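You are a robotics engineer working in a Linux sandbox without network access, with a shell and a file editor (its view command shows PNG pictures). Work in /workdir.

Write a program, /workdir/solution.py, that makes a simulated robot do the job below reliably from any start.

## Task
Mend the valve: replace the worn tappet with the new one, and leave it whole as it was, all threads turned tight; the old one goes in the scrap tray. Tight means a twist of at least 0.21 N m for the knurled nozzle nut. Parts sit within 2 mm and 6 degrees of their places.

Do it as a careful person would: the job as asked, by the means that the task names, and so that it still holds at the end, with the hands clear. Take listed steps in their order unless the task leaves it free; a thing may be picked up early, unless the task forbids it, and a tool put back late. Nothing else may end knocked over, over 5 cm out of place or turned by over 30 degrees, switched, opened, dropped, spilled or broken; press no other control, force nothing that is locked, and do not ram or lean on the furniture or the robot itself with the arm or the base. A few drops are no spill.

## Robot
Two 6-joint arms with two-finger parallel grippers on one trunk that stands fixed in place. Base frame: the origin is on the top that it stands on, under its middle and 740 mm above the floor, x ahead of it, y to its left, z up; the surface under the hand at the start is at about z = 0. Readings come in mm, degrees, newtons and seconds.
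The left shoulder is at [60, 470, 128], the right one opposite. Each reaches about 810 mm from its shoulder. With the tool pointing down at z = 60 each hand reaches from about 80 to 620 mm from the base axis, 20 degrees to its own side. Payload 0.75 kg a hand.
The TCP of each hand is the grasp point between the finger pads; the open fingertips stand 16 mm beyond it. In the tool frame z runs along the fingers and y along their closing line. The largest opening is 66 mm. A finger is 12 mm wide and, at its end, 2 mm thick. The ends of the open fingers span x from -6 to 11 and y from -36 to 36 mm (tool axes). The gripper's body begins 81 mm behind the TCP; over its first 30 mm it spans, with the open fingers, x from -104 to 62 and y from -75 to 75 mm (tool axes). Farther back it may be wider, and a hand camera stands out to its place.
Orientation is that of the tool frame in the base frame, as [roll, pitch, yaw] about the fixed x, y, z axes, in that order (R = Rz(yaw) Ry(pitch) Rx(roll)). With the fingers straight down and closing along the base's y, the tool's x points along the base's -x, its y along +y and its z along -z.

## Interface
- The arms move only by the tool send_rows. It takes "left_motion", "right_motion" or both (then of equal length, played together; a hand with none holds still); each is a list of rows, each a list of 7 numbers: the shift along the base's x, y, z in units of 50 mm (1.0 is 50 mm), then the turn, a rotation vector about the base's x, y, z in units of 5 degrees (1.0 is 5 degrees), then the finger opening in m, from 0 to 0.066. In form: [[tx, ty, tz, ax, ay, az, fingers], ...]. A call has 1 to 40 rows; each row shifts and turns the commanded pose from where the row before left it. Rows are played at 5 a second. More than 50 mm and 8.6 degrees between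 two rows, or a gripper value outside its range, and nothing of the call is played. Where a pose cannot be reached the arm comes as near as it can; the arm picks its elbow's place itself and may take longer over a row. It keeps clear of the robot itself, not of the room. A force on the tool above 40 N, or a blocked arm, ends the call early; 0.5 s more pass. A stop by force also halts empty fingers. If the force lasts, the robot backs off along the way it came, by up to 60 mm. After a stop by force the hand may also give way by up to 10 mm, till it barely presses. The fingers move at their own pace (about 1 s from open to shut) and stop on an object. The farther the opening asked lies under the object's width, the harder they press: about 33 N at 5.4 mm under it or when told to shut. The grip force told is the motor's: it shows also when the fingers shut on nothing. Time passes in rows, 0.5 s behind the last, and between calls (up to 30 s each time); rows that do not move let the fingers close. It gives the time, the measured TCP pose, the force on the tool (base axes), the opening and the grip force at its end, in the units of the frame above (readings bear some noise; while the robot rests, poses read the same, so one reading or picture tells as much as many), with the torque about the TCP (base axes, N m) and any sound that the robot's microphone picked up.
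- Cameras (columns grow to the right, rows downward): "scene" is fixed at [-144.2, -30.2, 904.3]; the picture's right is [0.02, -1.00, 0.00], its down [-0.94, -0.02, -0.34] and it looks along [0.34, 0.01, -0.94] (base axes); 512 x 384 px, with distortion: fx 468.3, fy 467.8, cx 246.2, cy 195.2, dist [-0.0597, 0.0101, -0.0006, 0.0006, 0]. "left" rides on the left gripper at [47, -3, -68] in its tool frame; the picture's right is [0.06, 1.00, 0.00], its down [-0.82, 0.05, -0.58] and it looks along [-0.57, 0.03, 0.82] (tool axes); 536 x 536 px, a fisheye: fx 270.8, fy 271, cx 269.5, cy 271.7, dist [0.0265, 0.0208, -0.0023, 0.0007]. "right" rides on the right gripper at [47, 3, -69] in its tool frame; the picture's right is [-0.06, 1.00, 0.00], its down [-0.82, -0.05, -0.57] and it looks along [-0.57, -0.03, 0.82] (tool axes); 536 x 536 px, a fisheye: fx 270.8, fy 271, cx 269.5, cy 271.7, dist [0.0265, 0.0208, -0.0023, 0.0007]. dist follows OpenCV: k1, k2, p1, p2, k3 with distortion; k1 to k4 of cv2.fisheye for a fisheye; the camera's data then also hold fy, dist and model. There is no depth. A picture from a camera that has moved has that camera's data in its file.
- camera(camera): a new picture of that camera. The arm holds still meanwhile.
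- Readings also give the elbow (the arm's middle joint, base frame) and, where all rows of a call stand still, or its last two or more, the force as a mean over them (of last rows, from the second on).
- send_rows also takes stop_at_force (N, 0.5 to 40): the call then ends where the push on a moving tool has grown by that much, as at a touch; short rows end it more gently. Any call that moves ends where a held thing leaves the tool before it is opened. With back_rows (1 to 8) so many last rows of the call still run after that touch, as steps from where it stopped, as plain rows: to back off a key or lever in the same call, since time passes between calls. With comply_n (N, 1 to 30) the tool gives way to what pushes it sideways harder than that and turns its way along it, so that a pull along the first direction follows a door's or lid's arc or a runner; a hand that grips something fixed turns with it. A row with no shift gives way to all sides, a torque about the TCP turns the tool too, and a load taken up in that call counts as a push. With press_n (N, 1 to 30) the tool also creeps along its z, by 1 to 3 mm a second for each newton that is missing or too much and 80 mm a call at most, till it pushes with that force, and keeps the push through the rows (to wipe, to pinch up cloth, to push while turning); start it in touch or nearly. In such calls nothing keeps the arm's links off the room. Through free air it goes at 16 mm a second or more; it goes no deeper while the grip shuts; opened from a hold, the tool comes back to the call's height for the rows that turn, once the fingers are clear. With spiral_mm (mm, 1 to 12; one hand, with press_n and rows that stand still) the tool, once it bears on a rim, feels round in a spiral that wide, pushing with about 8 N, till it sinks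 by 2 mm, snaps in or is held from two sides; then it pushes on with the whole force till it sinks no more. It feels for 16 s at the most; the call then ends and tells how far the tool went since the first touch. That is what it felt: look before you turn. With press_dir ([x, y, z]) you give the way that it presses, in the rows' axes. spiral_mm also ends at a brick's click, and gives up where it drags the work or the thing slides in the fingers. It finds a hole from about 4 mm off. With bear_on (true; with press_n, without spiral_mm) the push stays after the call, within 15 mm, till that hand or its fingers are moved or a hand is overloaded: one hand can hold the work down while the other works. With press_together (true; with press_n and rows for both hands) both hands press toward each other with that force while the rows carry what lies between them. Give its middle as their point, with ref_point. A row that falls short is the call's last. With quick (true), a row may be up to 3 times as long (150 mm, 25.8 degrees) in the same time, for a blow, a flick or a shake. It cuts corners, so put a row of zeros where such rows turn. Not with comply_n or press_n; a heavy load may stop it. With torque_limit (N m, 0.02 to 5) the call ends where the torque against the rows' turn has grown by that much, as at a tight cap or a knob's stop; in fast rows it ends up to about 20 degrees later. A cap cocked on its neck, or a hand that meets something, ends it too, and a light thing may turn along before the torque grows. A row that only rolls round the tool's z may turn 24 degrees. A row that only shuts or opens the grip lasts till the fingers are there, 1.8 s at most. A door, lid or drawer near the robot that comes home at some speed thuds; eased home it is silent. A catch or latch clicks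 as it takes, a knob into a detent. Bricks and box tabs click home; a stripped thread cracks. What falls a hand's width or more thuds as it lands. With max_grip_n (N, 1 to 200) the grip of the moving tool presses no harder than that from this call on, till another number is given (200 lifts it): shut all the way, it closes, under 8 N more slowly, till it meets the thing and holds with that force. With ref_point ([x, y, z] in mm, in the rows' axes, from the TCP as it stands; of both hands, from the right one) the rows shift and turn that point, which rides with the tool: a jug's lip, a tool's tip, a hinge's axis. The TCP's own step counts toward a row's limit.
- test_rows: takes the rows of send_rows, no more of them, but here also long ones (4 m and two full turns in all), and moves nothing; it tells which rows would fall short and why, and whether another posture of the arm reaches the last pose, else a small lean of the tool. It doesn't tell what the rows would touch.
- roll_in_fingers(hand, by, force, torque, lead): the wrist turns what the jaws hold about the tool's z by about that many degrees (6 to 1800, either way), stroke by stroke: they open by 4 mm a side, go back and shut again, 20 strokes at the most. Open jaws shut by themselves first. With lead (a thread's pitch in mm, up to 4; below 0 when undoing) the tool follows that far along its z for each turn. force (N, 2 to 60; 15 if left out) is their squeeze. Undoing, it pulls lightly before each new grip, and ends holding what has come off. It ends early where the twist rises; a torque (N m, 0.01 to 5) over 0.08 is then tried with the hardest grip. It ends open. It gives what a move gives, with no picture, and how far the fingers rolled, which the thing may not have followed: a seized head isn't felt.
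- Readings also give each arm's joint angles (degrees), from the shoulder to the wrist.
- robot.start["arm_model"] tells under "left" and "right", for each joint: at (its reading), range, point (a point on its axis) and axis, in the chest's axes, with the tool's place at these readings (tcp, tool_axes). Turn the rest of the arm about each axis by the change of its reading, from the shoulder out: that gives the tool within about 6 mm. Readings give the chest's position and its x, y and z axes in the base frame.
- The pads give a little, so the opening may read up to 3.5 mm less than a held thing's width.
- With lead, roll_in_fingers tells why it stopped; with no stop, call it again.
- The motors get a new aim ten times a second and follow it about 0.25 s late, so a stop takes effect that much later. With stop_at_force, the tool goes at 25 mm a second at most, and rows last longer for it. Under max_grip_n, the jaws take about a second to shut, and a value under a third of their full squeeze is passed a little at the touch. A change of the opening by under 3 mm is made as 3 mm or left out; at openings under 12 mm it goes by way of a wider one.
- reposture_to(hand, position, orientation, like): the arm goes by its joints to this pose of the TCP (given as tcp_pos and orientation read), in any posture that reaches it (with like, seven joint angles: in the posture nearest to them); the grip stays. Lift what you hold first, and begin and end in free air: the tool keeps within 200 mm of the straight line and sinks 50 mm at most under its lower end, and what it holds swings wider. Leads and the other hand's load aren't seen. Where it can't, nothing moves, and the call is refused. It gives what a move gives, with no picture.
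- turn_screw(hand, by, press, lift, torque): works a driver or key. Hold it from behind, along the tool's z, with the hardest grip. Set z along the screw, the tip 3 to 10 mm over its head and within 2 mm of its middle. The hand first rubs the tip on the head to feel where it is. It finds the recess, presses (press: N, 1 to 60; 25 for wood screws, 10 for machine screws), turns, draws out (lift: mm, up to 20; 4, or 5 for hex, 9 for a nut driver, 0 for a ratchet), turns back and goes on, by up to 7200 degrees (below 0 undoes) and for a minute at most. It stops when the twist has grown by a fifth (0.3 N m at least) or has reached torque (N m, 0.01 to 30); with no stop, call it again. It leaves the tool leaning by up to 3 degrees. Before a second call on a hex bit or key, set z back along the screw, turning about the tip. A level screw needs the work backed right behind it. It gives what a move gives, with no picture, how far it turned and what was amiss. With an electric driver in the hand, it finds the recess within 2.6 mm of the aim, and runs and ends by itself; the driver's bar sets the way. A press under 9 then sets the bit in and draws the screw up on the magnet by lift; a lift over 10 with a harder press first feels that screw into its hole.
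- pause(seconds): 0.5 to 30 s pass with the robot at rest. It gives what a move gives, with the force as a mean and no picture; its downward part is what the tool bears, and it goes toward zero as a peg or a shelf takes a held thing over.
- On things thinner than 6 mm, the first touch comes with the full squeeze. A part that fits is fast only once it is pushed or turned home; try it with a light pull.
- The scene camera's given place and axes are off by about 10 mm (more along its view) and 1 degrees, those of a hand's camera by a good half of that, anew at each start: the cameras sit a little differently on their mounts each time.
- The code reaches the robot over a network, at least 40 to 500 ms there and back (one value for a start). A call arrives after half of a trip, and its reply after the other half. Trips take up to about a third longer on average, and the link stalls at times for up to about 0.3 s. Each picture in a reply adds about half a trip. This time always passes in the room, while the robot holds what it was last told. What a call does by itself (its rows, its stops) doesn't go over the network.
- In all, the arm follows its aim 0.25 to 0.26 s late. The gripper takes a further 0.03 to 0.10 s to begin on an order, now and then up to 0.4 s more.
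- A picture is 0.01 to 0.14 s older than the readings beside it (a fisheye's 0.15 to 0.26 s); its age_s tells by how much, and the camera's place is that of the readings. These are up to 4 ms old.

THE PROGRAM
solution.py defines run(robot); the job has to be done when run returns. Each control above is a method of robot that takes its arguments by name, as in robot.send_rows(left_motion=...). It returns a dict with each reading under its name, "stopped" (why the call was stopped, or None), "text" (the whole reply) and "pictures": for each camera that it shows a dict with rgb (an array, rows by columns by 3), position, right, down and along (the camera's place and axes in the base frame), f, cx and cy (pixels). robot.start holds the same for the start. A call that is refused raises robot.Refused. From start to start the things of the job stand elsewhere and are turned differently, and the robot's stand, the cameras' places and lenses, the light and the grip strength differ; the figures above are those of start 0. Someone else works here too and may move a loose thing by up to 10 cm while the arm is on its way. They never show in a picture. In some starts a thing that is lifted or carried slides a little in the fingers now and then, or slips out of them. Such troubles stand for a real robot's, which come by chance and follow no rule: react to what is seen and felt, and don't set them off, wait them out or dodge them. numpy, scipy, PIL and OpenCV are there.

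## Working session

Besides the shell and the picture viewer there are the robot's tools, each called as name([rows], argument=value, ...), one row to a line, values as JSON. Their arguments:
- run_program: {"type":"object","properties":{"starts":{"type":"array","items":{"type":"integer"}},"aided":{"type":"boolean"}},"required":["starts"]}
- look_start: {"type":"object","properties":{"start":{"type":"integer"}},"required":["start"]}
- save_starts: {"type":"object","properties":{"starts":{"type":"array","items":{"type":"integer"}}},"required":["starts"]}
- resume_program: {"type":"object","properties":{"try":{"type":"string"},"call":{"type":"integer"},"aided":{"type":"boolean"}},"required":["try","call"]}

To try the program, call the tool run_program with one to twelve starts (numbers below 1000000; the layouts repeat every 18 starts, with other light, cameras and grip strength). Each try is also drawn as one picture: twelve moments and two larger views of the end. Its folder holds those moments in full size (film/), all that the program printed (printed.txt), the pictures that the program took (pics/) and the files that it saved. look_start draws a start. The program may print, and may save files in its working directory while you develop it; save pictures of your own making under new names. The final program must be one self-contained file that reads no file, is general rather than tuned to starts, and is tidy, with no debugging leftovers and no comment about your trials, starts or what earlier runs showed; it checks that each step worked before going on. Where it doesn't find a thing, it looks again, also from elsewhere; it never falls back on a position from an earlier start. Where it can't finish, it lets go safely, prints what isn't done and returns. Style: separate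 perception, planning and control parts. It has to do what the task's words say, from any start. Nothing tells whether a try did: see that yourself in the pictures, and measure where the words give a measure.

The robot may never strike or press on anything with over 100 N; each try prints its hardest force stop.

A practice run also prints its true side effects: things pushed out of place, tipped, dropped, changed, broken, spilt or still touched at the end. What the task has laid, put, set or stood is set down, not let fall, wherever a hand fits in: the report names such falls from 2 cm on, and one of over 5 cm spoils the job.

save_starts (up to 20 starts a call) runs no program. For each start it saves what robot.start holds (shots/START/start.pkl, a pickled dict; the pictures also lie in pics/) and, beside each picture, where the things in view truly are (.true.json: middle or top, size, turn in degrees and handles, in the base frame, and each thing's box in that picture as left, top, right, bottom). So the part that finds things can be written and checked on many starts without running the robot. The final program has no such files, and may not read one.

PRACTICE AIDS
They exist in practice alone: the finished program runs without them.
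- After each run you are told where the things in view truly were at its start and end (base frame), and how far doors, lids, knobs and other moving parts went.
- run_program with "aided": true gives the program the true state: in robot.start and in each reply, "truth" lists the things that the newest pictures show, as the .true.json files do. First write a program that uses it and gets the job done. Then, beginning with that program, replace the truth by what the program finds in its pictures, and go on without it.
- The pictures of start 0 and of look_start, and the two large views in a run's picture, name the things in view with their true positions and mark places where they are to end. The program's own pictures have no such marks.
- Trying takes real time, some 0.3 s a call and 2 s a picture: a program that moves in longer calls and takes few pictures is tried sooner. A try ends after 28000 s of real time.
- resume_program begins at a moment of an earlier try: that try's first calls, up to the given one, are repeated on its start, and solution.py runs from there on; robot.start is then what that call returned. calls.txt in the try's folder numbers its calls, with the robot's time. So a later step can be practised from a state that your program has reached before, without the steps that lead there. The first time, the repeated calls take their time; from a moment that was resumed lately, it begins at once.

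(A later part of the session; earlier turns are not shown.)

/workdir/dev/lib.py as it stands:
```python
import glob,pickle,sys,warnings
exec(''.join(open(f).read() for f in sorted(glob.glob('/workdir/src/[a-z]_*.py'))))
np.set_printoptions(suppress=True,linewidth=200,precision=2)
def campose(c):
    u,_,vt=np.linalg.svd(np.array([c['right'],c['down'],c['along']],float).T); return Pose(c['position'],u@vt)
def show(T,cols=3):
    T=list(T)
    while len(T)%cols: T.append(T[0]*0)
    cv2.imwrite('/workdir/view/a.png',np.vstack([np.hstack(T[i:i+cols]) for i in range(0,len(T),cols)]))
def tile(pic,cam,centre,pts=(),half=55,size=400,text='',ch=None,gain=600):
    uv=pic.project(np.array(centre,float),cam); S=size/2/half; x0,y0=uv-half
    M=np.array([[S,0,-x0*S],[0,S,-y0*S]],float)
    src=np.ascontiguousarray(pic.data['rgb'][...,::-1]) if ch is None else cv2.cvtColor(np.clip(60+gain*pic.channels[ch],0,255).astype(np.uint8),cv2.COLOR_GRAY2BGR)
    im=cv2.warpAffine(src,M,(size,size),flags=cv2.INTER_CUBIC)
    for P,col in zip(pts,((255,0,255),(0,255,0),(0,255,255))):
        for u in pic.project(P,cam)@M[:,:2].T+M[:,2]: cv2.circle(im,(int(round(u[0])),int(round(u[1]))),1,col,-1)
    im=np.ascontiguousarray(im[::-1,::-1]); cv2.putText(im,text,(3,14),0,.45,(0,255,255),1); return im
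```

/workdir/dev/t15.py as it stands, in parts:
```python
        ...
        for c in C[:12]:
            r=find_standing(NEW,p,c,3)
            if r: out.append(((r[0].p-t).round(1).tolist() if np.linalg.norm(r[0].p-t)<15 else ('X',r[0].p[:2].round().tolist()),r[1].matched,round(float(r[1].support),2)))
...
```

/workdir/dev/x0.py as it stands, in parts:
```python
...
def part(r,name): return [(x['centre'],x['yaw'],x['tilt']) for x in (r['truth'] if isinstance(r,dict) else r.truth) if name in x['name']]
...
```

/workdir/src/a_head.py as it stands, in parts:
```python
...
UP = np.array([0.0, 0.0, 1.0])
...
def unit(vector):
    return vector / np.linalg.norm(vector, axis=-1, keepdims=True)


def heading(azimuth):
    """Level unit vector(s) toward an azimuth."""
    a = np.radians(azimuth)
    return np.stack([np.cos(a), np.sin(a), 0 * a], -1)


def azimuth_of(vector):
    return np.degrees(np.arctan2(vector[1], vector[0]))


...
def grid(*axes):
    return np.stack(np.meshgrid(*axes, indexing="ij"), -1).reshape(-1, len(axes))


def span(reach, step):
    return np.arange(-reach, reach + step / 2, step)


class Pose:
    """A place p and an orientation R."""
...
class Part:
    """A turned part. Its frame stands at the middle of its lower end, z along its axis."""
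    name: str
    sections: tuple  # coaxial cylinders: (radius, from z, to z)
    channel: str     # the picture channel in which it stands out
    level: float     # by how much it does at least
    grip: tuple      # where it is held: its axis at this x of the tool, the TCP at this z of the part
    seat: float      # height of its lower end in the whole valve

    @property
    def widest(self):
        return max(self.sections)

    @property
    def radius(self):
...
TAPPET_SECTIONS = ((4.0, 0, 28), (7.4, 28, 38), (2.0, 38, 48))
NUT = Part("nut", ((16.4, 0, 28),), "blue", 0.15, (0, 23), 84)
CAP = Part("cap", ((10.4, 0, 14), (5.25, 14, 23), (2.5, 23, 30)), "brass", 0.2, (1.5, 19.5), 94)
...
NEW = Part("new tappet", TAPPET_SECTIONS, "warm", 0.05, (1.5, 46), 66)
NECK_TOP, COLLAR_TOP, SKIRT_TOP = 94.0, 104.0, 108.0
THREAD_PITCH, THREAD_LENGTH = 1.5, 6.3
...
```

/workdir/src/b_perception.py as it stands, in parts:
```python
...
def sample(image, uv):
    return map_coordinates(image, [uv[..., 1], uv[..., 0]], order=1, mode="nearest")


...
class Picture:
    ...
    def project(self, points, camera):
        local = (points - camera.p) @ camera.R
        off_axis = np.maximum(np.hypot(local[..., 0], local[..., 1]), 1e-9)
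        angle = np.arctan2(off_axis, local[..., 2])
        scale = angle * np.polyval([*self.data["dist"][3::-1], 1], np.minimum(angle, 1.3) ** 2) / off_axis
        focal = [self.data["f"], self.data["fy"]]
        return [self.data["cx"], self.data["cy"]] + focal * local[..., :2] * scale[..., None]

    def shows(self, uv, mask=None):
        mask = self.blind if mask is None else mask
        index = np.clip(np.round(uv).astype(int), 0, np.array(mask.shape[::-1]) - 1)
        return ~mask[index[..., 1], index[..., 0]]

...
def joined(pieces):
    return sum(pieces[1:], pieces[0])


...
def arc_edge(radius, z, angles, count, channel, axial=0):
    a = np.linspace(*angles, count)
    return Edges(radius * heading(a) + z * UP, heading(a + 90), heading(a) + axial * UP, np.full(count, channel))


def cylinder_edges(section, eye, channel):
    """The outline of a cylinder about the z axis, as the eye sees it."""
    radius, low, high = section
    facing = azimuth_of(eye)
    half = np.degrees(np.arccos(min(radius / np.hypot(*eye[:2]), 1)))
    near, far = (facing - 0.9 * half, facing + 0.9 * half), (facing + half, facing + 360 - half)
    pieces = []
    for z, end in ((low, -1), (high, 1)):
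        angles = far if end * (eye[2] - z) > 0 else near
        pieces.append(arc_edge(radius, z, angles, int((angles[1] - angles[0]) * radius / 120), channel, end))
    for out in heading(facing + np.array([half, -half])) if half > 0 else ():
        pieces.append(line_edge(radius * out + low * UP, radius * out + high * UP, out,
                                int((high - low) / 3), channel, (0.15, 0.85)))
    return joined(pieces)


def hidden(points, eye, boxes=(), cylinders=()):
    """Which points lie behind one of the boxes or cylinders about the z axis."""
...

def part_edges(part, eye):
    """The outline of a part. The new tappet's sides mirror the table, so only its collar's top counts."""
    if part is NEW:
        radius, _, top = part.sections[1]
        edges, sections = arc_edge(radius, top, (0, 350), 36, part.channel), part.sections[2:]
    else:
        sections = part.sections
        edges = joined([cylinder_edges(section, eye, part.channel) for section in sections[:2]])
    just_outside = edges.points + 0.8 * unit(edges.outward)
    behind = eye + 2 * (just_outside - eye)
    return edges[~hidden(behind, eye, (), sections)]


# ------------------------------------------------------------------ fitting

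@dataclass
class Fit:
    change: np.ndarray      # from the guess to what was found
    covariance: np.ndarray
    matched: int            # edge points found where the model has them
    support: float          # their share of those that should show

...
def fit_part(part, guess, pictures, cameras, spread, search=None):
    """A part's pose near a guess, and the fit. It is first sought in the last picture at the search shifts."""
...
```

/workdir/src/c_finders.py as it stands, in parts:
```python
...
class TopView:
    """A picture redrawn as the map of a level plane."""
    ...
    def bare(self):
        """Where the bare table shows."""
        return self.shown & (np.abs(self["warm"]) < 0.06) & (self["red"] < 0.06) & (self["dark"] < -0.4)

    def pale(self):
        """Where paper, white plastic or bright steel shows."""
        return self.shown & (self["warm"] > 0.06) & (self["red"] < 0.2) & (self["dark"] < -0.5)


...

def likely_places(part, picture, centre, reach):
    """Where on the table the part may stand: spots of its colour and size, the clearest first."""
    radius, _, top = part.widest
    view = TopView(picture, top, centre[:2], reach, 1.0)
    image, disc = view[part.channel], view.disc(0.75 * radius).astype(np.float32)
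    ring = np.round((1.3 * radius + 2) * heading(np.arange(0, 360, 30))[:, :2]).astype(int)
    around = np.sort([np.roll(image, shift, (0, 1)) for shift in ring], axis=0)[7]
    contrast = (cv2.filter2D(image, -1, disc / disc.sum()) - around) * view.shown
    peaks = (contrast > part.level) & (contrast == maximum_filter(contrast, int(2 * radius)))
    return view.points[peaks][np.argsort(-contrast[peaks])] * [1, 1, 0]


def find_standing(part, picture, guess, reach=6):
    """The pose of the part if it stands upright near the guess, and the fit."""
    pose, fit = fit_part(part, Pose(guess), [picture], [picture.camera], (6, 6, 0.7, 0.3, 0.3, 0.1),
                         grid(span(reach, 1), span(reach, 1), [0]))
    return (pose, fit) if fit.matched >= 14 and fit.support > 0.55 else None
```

View /workdir/view/a.png

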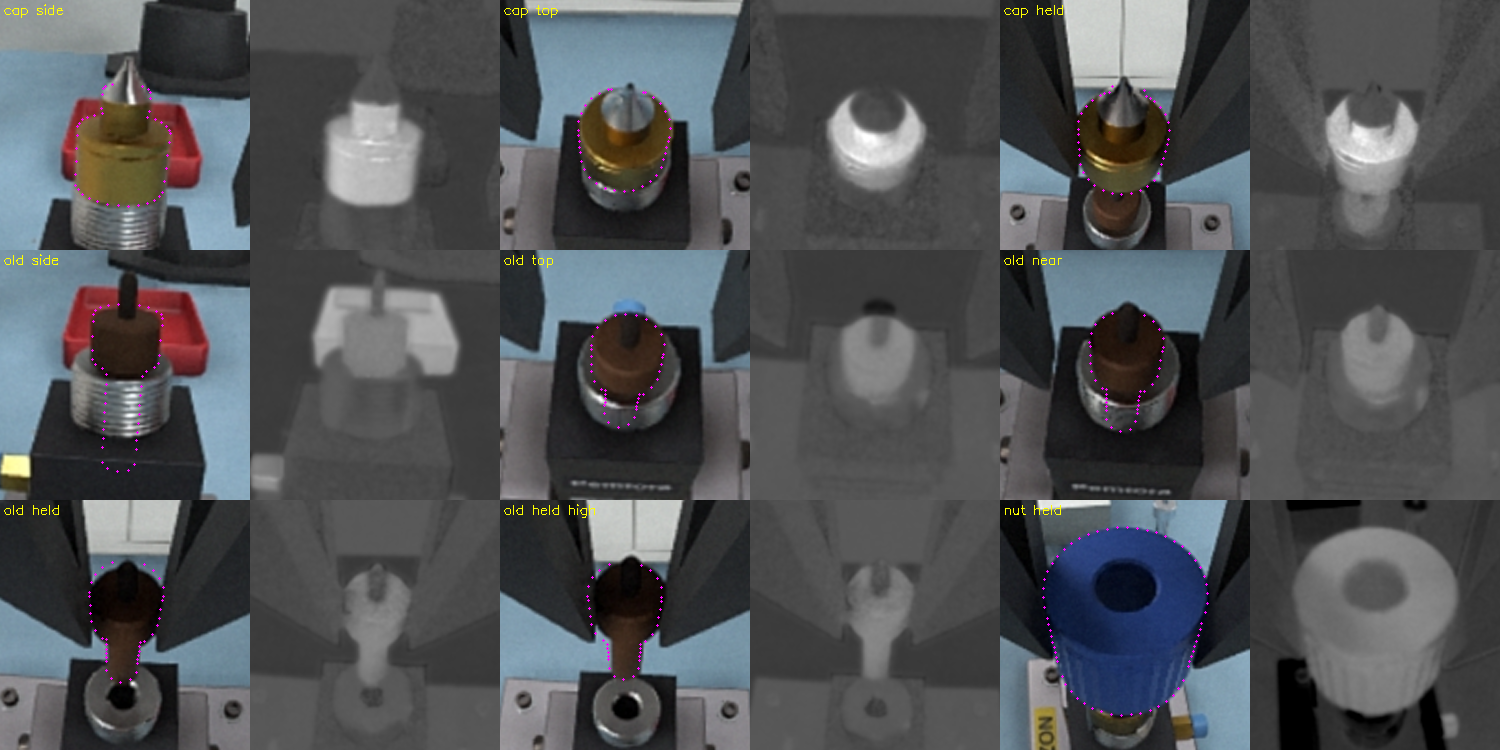

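```bash
cd /workdir; python3 - <<'E'
p='/workdir/src/a_head.py'; s=open(p).read()
s=s.replace('''    channel: str     # the picture channel in which it stands out
    level: float     # by how much it does at least
''','''    channel: str     # the picture channel in which it stands out
    colour: tuple    # the range of that channel on it
''')
a=s.index('NUT = Part('); b=s.index('NECK_TOP, COLLAR')
s=s[:a]+'''CAP_SECTIONS = ((10.4, 0, 14), (5.25, 14, 23), (4.4, 23, 25.5), (2.5, 25.5, 30))
NUT = Part("nut", ((16.4, 0, 28),), "blue", (0.15, 9), (1.5, 23), 84)
CAP = Part("cap", CAP_SECTIONS, "brass", (0.45, 9), (2, 19), 94)
WORN = Part("worn tappet", TAPPET_SECTIONS, "warm", (0.22, 0.7), (2, 47), 66)
NEW = Part("new tappet", TAPPET_SECTIONS, "warm", (0.045, 0.18), (2, 46), 66)
'''+s[b:]
open(p,'w').write(s)

p='/workdir/src/b_perception.py'; s=open(p).read()
s=s.replace("def cylinder_edges(section, eye, channel):","def cylinder_edges(section, eye, channel, spacing=2.1):")
s=s.replace("pieces.append(arc_edge(radius, z, angles, int((angles[1] - angles[0]) * radius / 120), channel, end))","count = int(np.radians(angles[1] - angles[0]) * radius / spacing)\n        pieces.append(arc_edge(radius, z, angles, count, channel, end))")
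s=s.replace("int((high - low) / 3), channel","int(0.7 * (high - low) / spacing), channel")
a=s.index('def part_edges'); b=s.index('# ------------------------------------------------------------------ fitting')
s=s[:a]+'''def part_edges(part, eye):
    """The outline of a part. The new tappet's sides mirror the table, so only its collar's top counts."""
    if part is NEW:
        radius, _, top = part.widest
        edges, sections = arc_edge(radius, top, (0, 350), 36, part.channel), part.sections[2:]
    elif part is CAP:
        edges, sections = cylinder_edges(part.widest, eye, part.channel, 1.3), part.sections
    else:
        sections = part.sections
        edges = joined([cylinder_edges(section, eye, part.channel, 1.5) for section in sections[:2]])
    just_outside = edges.points + 0.8 * unit(edges.outward)
    edges = edges[~hidden(eye + 2 * (just_outside - eye), eye, (), sections)]
    if part is CAP:
        radius, _, top = part.sections[1]
        border = arc_edge(radius, top, azimuth_of(eye) + np.array([-70, 70]), 10, part.channel)
        border.outward[:] = UP - 0.5 * border.outward
        edges += border
    return edges


'''+s[b:]
open(p,'w').write(s)

p='/workdir/src/c_finders.py'; s=open(p).read()
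a=s.index('def likely_places')
s=s[:a]+'''def likely_places(part, picture, centre, reach):
    """Where the part may stand: spots of its colour and size amid bare table, the clearest first."""
    radius, _, top = part.widest
    view = TopView(picture, top, centre[:2], reach, 1.0)
    disc = view.disc(0.8 * radius).astype(np.float32)
    inside = cv2.filter2D(view.coloured(part).astype(np.float32), -1, disc / disc.sum())
    ring = np.round((1.25 * radius + 2) * heading(np.arange(0, 360, 15))[:, :2]).astype(int)
    bare = view.bare()
    around = np.mean([np.roll(bare, shift, (0, 1)) for shift in ring], axis=0)
    score = cv2.GaussianBlur(inside * around * (inside > 0.45), (0, 0), 1)
    peaks = (score > 0.27) & (score == maximum_filter(score, int(2 * radius)))
    return view.points[peaks][np.argsort(-score[peaks])] * [1, 1, 0]


def colour_share(part, pose, picture, camera):
    """How much of the top of the part's widest section has its colour, where it shows."""
    radius, _, top = part.widest
    ring = np.concatenate([share * radius * heading(np.arange(0, 360, 15)) for share in (0.65, 0.8)])
    uv = picture.project(pose @ (ring + top * UP), camera)
    values = sample(picture.channels[part.channel], uv[picture.shows(uv)])
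    return np.sum((values > part.colour[0]) & (values < part.colour[1])) / max(len(values), 12)


def find_upright(part, picture, guess, reach=4):
    """The pose of the part if it stands upright near the guessed place, else None."""
    pose, fit = fit_part(part, Pose(guess), [picture], [picture.camera], (6, 6, 0.7, 0.3, 0.3, 0.1),
                         grid(span(reach, 1), span(reach, 1), [0]))
    found = fit.matched >= 12 and fit.support > 0.4 and colour_share(part, pose, picture, picture.camera) > 0.5
    return pose if found else None
'''
s=s.replace('''    def pale(self):''','''    def coloured(self, part):
        values = self[part.channel]
        return self.shown & (values > part.colour[0]) & (values < part.colour[1])

    def pale(self):''')
s=s.replace('''(np.abs(self["warm"]) < 0.06) & (self["red"] < 0.06) & (self["dark"] < -0.4)''','''(np.abs(self["warm"]) < 0.045) & (self["red"] < 0.05) & (self["dark"] < -0.3)''')
open(p,'w').write(s)
E
sed -i 's/r=find_standing(NEW,p,c,3)/r=find_upright(NEW,p,c,3)/; s/if r: out.append(.*/if r: out.append((r.p-t).round(1).tolist() if np.linalg.norm(r.p-t)<15 else ("X",r.p[:2].round().tolist()))/' dev/t15.py; python3 dev/t15.py; python3 dev/t17.py
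```

```text
1 l survey [ 78. 139.] 272 [0] [[-0.1, -2.0, 0.1], ('X', [128.0, 98.0]), ('X', [128.0, -6.0]), ('X', [67.0, 274.0]), ('X', [66.0, 98.0]), ('X', [102.0, 274.0]), ('X', [103.0, 192.0]), ('X', [66.0, -6.0]), ('X', [67.0, 197.0])] 0.8
1 l t170 [ 78. 139.] 320 [0] [[-0.6, -0.4, 0.2], ('X', [10.0, -89.0])] 0.1
1 l t120 [ 78. 139.] 226 [0] [[-0.8, 0.2, 0.1]] 0.1
1 l t85 [ 78. 139.] 111 [0] [[-0.5, 0.7, 0.3]] 0.1
1 r survey [ 78. 139.] 214 [0] [[-0.8, -0.5, 0.0], ('X', [128.0, -26.0]), ('X', [128.0, 79.0]), ('X', [102.0, 170.0]), ('X', [202.0, -132.0]), ('X', [65.0, -26.0])] 0.5
2 l survey [174. -71.] 138 [0] [[-0.8, 1.1, -0.0], ('X', [-6.0, -46.0]), ('X', [173.0, -6.0]), ('X', [153.0, 275.0]), ('X', [118.0, 275.0]), ('X', [173.0, 98.0]), ('X', [111.0, -6.0]), ('X', [112.0, 98.0]), ('X', [118.0, 199.0]), ('X', [153.0, 199.0]), ('X', [16.0, 1.0])] 0.5
2 r survey [174. -71.] 83 [0] [[-0.6, -0.5, 0.1], ('X', [112.0, 78.0]), ('X', [111.0, -27.0]), ('X', [174.0, -28.0]), ('X', [270.0, -119.0]), ('X', [120.0, 169.0]), ('X', [149.0, 169.0]), ('X', [36.0, 24.0]), ('X', [266.0, -62.0])] 0.5
2 r t170 [174. -71.] 213 [0] [[0.3, -0.6, -0.0], ('X', [155.0, 152.0]), ('X', [119.0, 272.0])] 0.1
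2 r t120 [174. -71.] 148 [0] [[0.3, -1.8, 0.1], ('X', [156.0, 140.0]), ('X', [153.0, 269.0])] 0.1
2 r t85 [174. -71.] 115 [0] [[0.6, -3.0, 0.3]] 0.1
4 l survey [ 22. 172.] 184 [0] [[1.1, -1.5, -0.0], ('X', [174.0, -4.0]), ('X', [118.0, 275.0]), ('X', [175.0, 101.0]), ('X', [112.0, 100.0]), ('X', [113.0, -3.0]), ('X', [152.0, 275.0]), ('X', [117.0, 196.0]), ('X', [230.0, 204.0])] 0.5
4 l t170 [ 22. 172.] 142 [0] [[-0.9, 1.0, 0.2], ('X', [94.0, 110.0]), ('X', [154.0, 109.0]), ('X', [204.0, 210.0]), ('X', [169.0, 62.0])] 0.1
4 l t120 [ 22. 172.] 144 [0] [[-0.9, 0.8, 0.1], ('X', [149.0, 202.0]), ('X', [195.0, 209.0])] 0.1
4 l t85 [ 22. 172.] 153 [0] [[-1.0, 1.6, -0.1], ('X', [87.0, 203.0]), ('X', [186.0, 209.0]), ('X', [141.0, 115.0])] 0.1
4 r survey [ 22. 172.] 139 [] [('X', [175.0, -28.0]), ('X', [112.0, -28.0]), ('X', [113.0, 77.0]), ('X', [120.0, 168.0]), ('X', [149.0, 167.0]), ('X', [215.0, -191.0]), ('X', [175.0, 77.0])] 0.5
7 l survey [ 76. 243.] 253 [0] [[1.7, -1.4, 0.0], ('X', [112.0, 99.0]), ('X', [153.0, 274.0]), ('X', [175.0, 99.0]), ('X', [119.0, 275.0]), ('X', [174.0, -5.0]), ('X', [112.0, -5.0]), ('X', [216.0, 181.0])] 0.7
7 l t170 [ 76. 243.] 214 [0] [[-0.1, 0.5, 0.2], ('X', [197.0, 197.0]), ('X', [151.0, 279.0])] 0.1
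7 l t120 [ 76. 243.] 128 [0] [[-0.0, 1.1, -0.0], ('X', [190.0, 200.0])] 0.1
7 l t85 [ 76. 243.] 146 [0] [[0.2, 1.0, -0.1], ('X', [182.0, 202.0])] 0.1
7 r survey [ 76. 243.] 244 [] [('X', [112.0, 79.0]), ('X', [112.0, -27.0]), ('X', [175.0, -27.0]), ('X', [120.0, 169.0]), ('X', [149.0, 169.0]), ('X', [178.0, 78.0])] 0.5
10 l survey [198.  72.] 109 [0] [[-0.7, -1.2, 0.1], ('X', [174.0, -5.0]), ('X', [112.0, -5.0]), ('X', [152.0, 275.0]), ('X', [174.0, 99.0]), ('X', [112.0, 99.0]), ('X', [118.0, 275.0]), ('X', [227.0, 190.0]), ('X', [153.0, 197.0])] 0.5
10 l t170 [198.  72.] 124 [0] [[-0.8, -0.1, -0.0], ('X', [180.0, 0.0])] 0.1
10 l t120 [198.  72.] 61 [0] [[-0.3, -0.5, 0.2], ('X', [180.0, 4.0])] 0.1
10 l t85 [198.  72.] 63 [0] [[-0.6, 0.2, 0.1], ('X', [181.0, 8.0])] 0.1
10 r survey [198.  72.] 144 [0] [[-0.7, -0.8, 0.0], ('X', [36.0, 24.0]), ('X', [174.0, -26.0]), ('X', [111.0, 80.0]), ('X', [111.0, -26.0]), ('X', [119.0, 171.0]), ('X', [263.0, -199.0]), ('X', [148.0, 171.0]), ('X', [256.0, -135.0])] 0.4
12 l survey [209. 184.] 119 [0] [[-2.0, -1.6, 0.1], ('X', [174.0, -5.0]), ('X', [112.0, -5.0]), ('X', [152.0, 275.0]), ('X', [174.0, 99.0]), ('X', [117.0, 275.0]), ('X', [118.0, 194.0]), ('X', [111.0, 100.0])] 0.5
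12 l t170 [209. 184.] 225 [0] [[-0.3, 1.1, -0.0], ('X', [-16.0, -331.0]), ('X', [183.0, 15.0]), ('X', [182.0, 116.0])] 0.1
12 l t120 [209. 184.] 201 [0] [[0.1, 1.3, 0.0], ('X', [-15.0, -311.0]), ('X', [183.0, 119.0]), ('X', [183.0, 21.0])] 0.1
12 l t85 [209. 184.] 160 [0] [[0.5, 0.7, -0.1], ('X', [-19.0, -286.0]), ('X', [184.0, 123.0]), ('X', [184.0, 29.0])] 0.1
12 r survey [209. 184.] 106 [0] [[-0.7, -1.3, -0.0], ('X', [174.0, -27.0]), ('X', [111.0, -27.0]), ('X', [260.0, -90.0]), ('X', [112.0, 78.0]), ('X', [120.0, 168.0]), ('X', [36.0, 25.0]), ('X', [149.0, 169.0]), ('X', [255.0, -26.0])] 0.5
16 l survey [208. -26.] 57 [0] [[-0.8, 0.6, 0.0], ('X', [175.0, -6.0]), ('X', [113.0, -6.0]), ('X', [152.0, 275.0]), ('X', [175.0, 98.0]), ('X', [113.0, 99.0]), ('X', [118.0, 275.0]), ('X', [152.0, 198.0]), ('X', [261.0, 173.0])] 0.5
16 r survey [208. -26.] 90 [0] [[-0.2, 0.4, 0.1], ('X', [112.0, 79.0]), ('X', [176.0, -27.0]), ('X', [112.0, -27.0]), ('X', [121.0, 170.0]), ('X', [149.0, 170.0]), ('X', [175.0, 78.0]), ('X', [37.0, 23.0])] 0.5
16 r t170 [208. -26.] 94 [0] [[-0.3, -0.1, 0.0], ('X', [119.0, 275.0]), ('X', [123.0, -23.0]), ('X', [159.0, 162.0]), ('X', [119.0, 195.0])] 0.1
16 r t120 [208. -26.] 114 [0] [[0.3, -0.7, 0.2], ('X', [162.0, 151.0]), ('X', [119.0, 277.0]), ('X', [120.0, 194.0])] 0.1
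16 r t85 [208. -26.] 119 [0] [[0.3, -1.1, 0.4], ('X', [163.0, 137.0]), ('X', [121.0, 190.0])] 0.1
24 l survey [ 37. -91.] 214 [0] [[0.8, 1.7, -0.0], ('X', [128.0, 99.0]), ('X', [67.0, 274.0]), ('X', [102.0, 274.0]), ('X', [65.0, 99.0]), ('X', [127.0, -5.0]), ('X', [103.0, 192.0]), ('X', [65.0, -5.0])] 0.6
24 r survey [ 37. -91.] 128 [0] [[-0.8, 0.5, 0.1], ('X', [103.0, 167.0]), ('X', [128.0, 77.0]), ('X', [129.0, -28.0]), ('X', [65.0, -28.0]), ('X', [63.0, 77.0]), ('X', [99.0, -355.0]), ('X', [194.0, -108.0])] 0.5
24 r t170 [ 37. -91.] 105 [0] [[-0.8, -0.8, 0.2], ('X', [112.0, -30.0])] 0.1
24 r t120 [ 37. -91.] 41 [0] [[-0.6, -0.7, 0.1], ('X', [108.0, -33.0])] 0.1
24 r t85 [ 37. -91.] 14 [0] [[-0.6, -0.6, 0.0], ('X', [119.0, 21.0])] 0.1
015 cap side cap [145.0, 41.0, 109.0] 0 [145.09  38.98 108.41] [-0.31  0.37] 52 0.83 [0.11 0.82 0.38 1.39 1.13 0.1 ]
015 cap top cap [145.0, 41.0, 109.0] 0 [146.63  40.78 106.22] [-3.13  1.43] 43 0.62 [0.42 0.14 0.88 0.91 0.75 0.1 ]
015 cap held cap [145.0, 40.0, 144.0] 1 [145.41  40.46 142.87] [-2.06  1.04] 29 0.78 [0.42 0.16 0.75 0.81 0.64 0.1 ]
015 old side worn tappet [145.0, 40.0, 90.0] 0 [144.66  39.37  90.4 ] [0.29 0.45] 9 0.14 [0.25 2.04 1.06 1.93 1.69 0.1 ]
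015 old top worn tappet [145.0, 40.0, 90.0] 0 [145.56  40.9   88.34] [-0.37 -1.37] 33 0.62 [0.69 0.12 1.19 0.6  1.89 0.1 ]
015 old near worn tappet [145.0, 40.0, 90.0] 0 [146.44  40.69  87.01] [ 0.95 -1.  ] 24 0.45 [0.78 0.12 1.09 0.78 0.96 0.1 ]
015 old held worn tappet [145.0, 41.0, 132.0] 0 [146.33  41.3  130.38] [-1.24  1.19] 16 0.5 [1.13 0.41 1.6  0.97 1.11 0.1 ]
015 old held high worn tappet [144.0, 41.0, 153.0] 1 [145.2   41.69 151.93] [-1.08  0.87] 19 0.59 [1.06 0.37 1.69 0.87 0.98 0.1 ]
017 nut held nut [144.0, 40.0, 143.0] 1 [144.67  41.23 141.88] [-0.87 -0.14] 50 1.0 [0.14 0.48 0.52 1.82 0.81 0.1 ]
```

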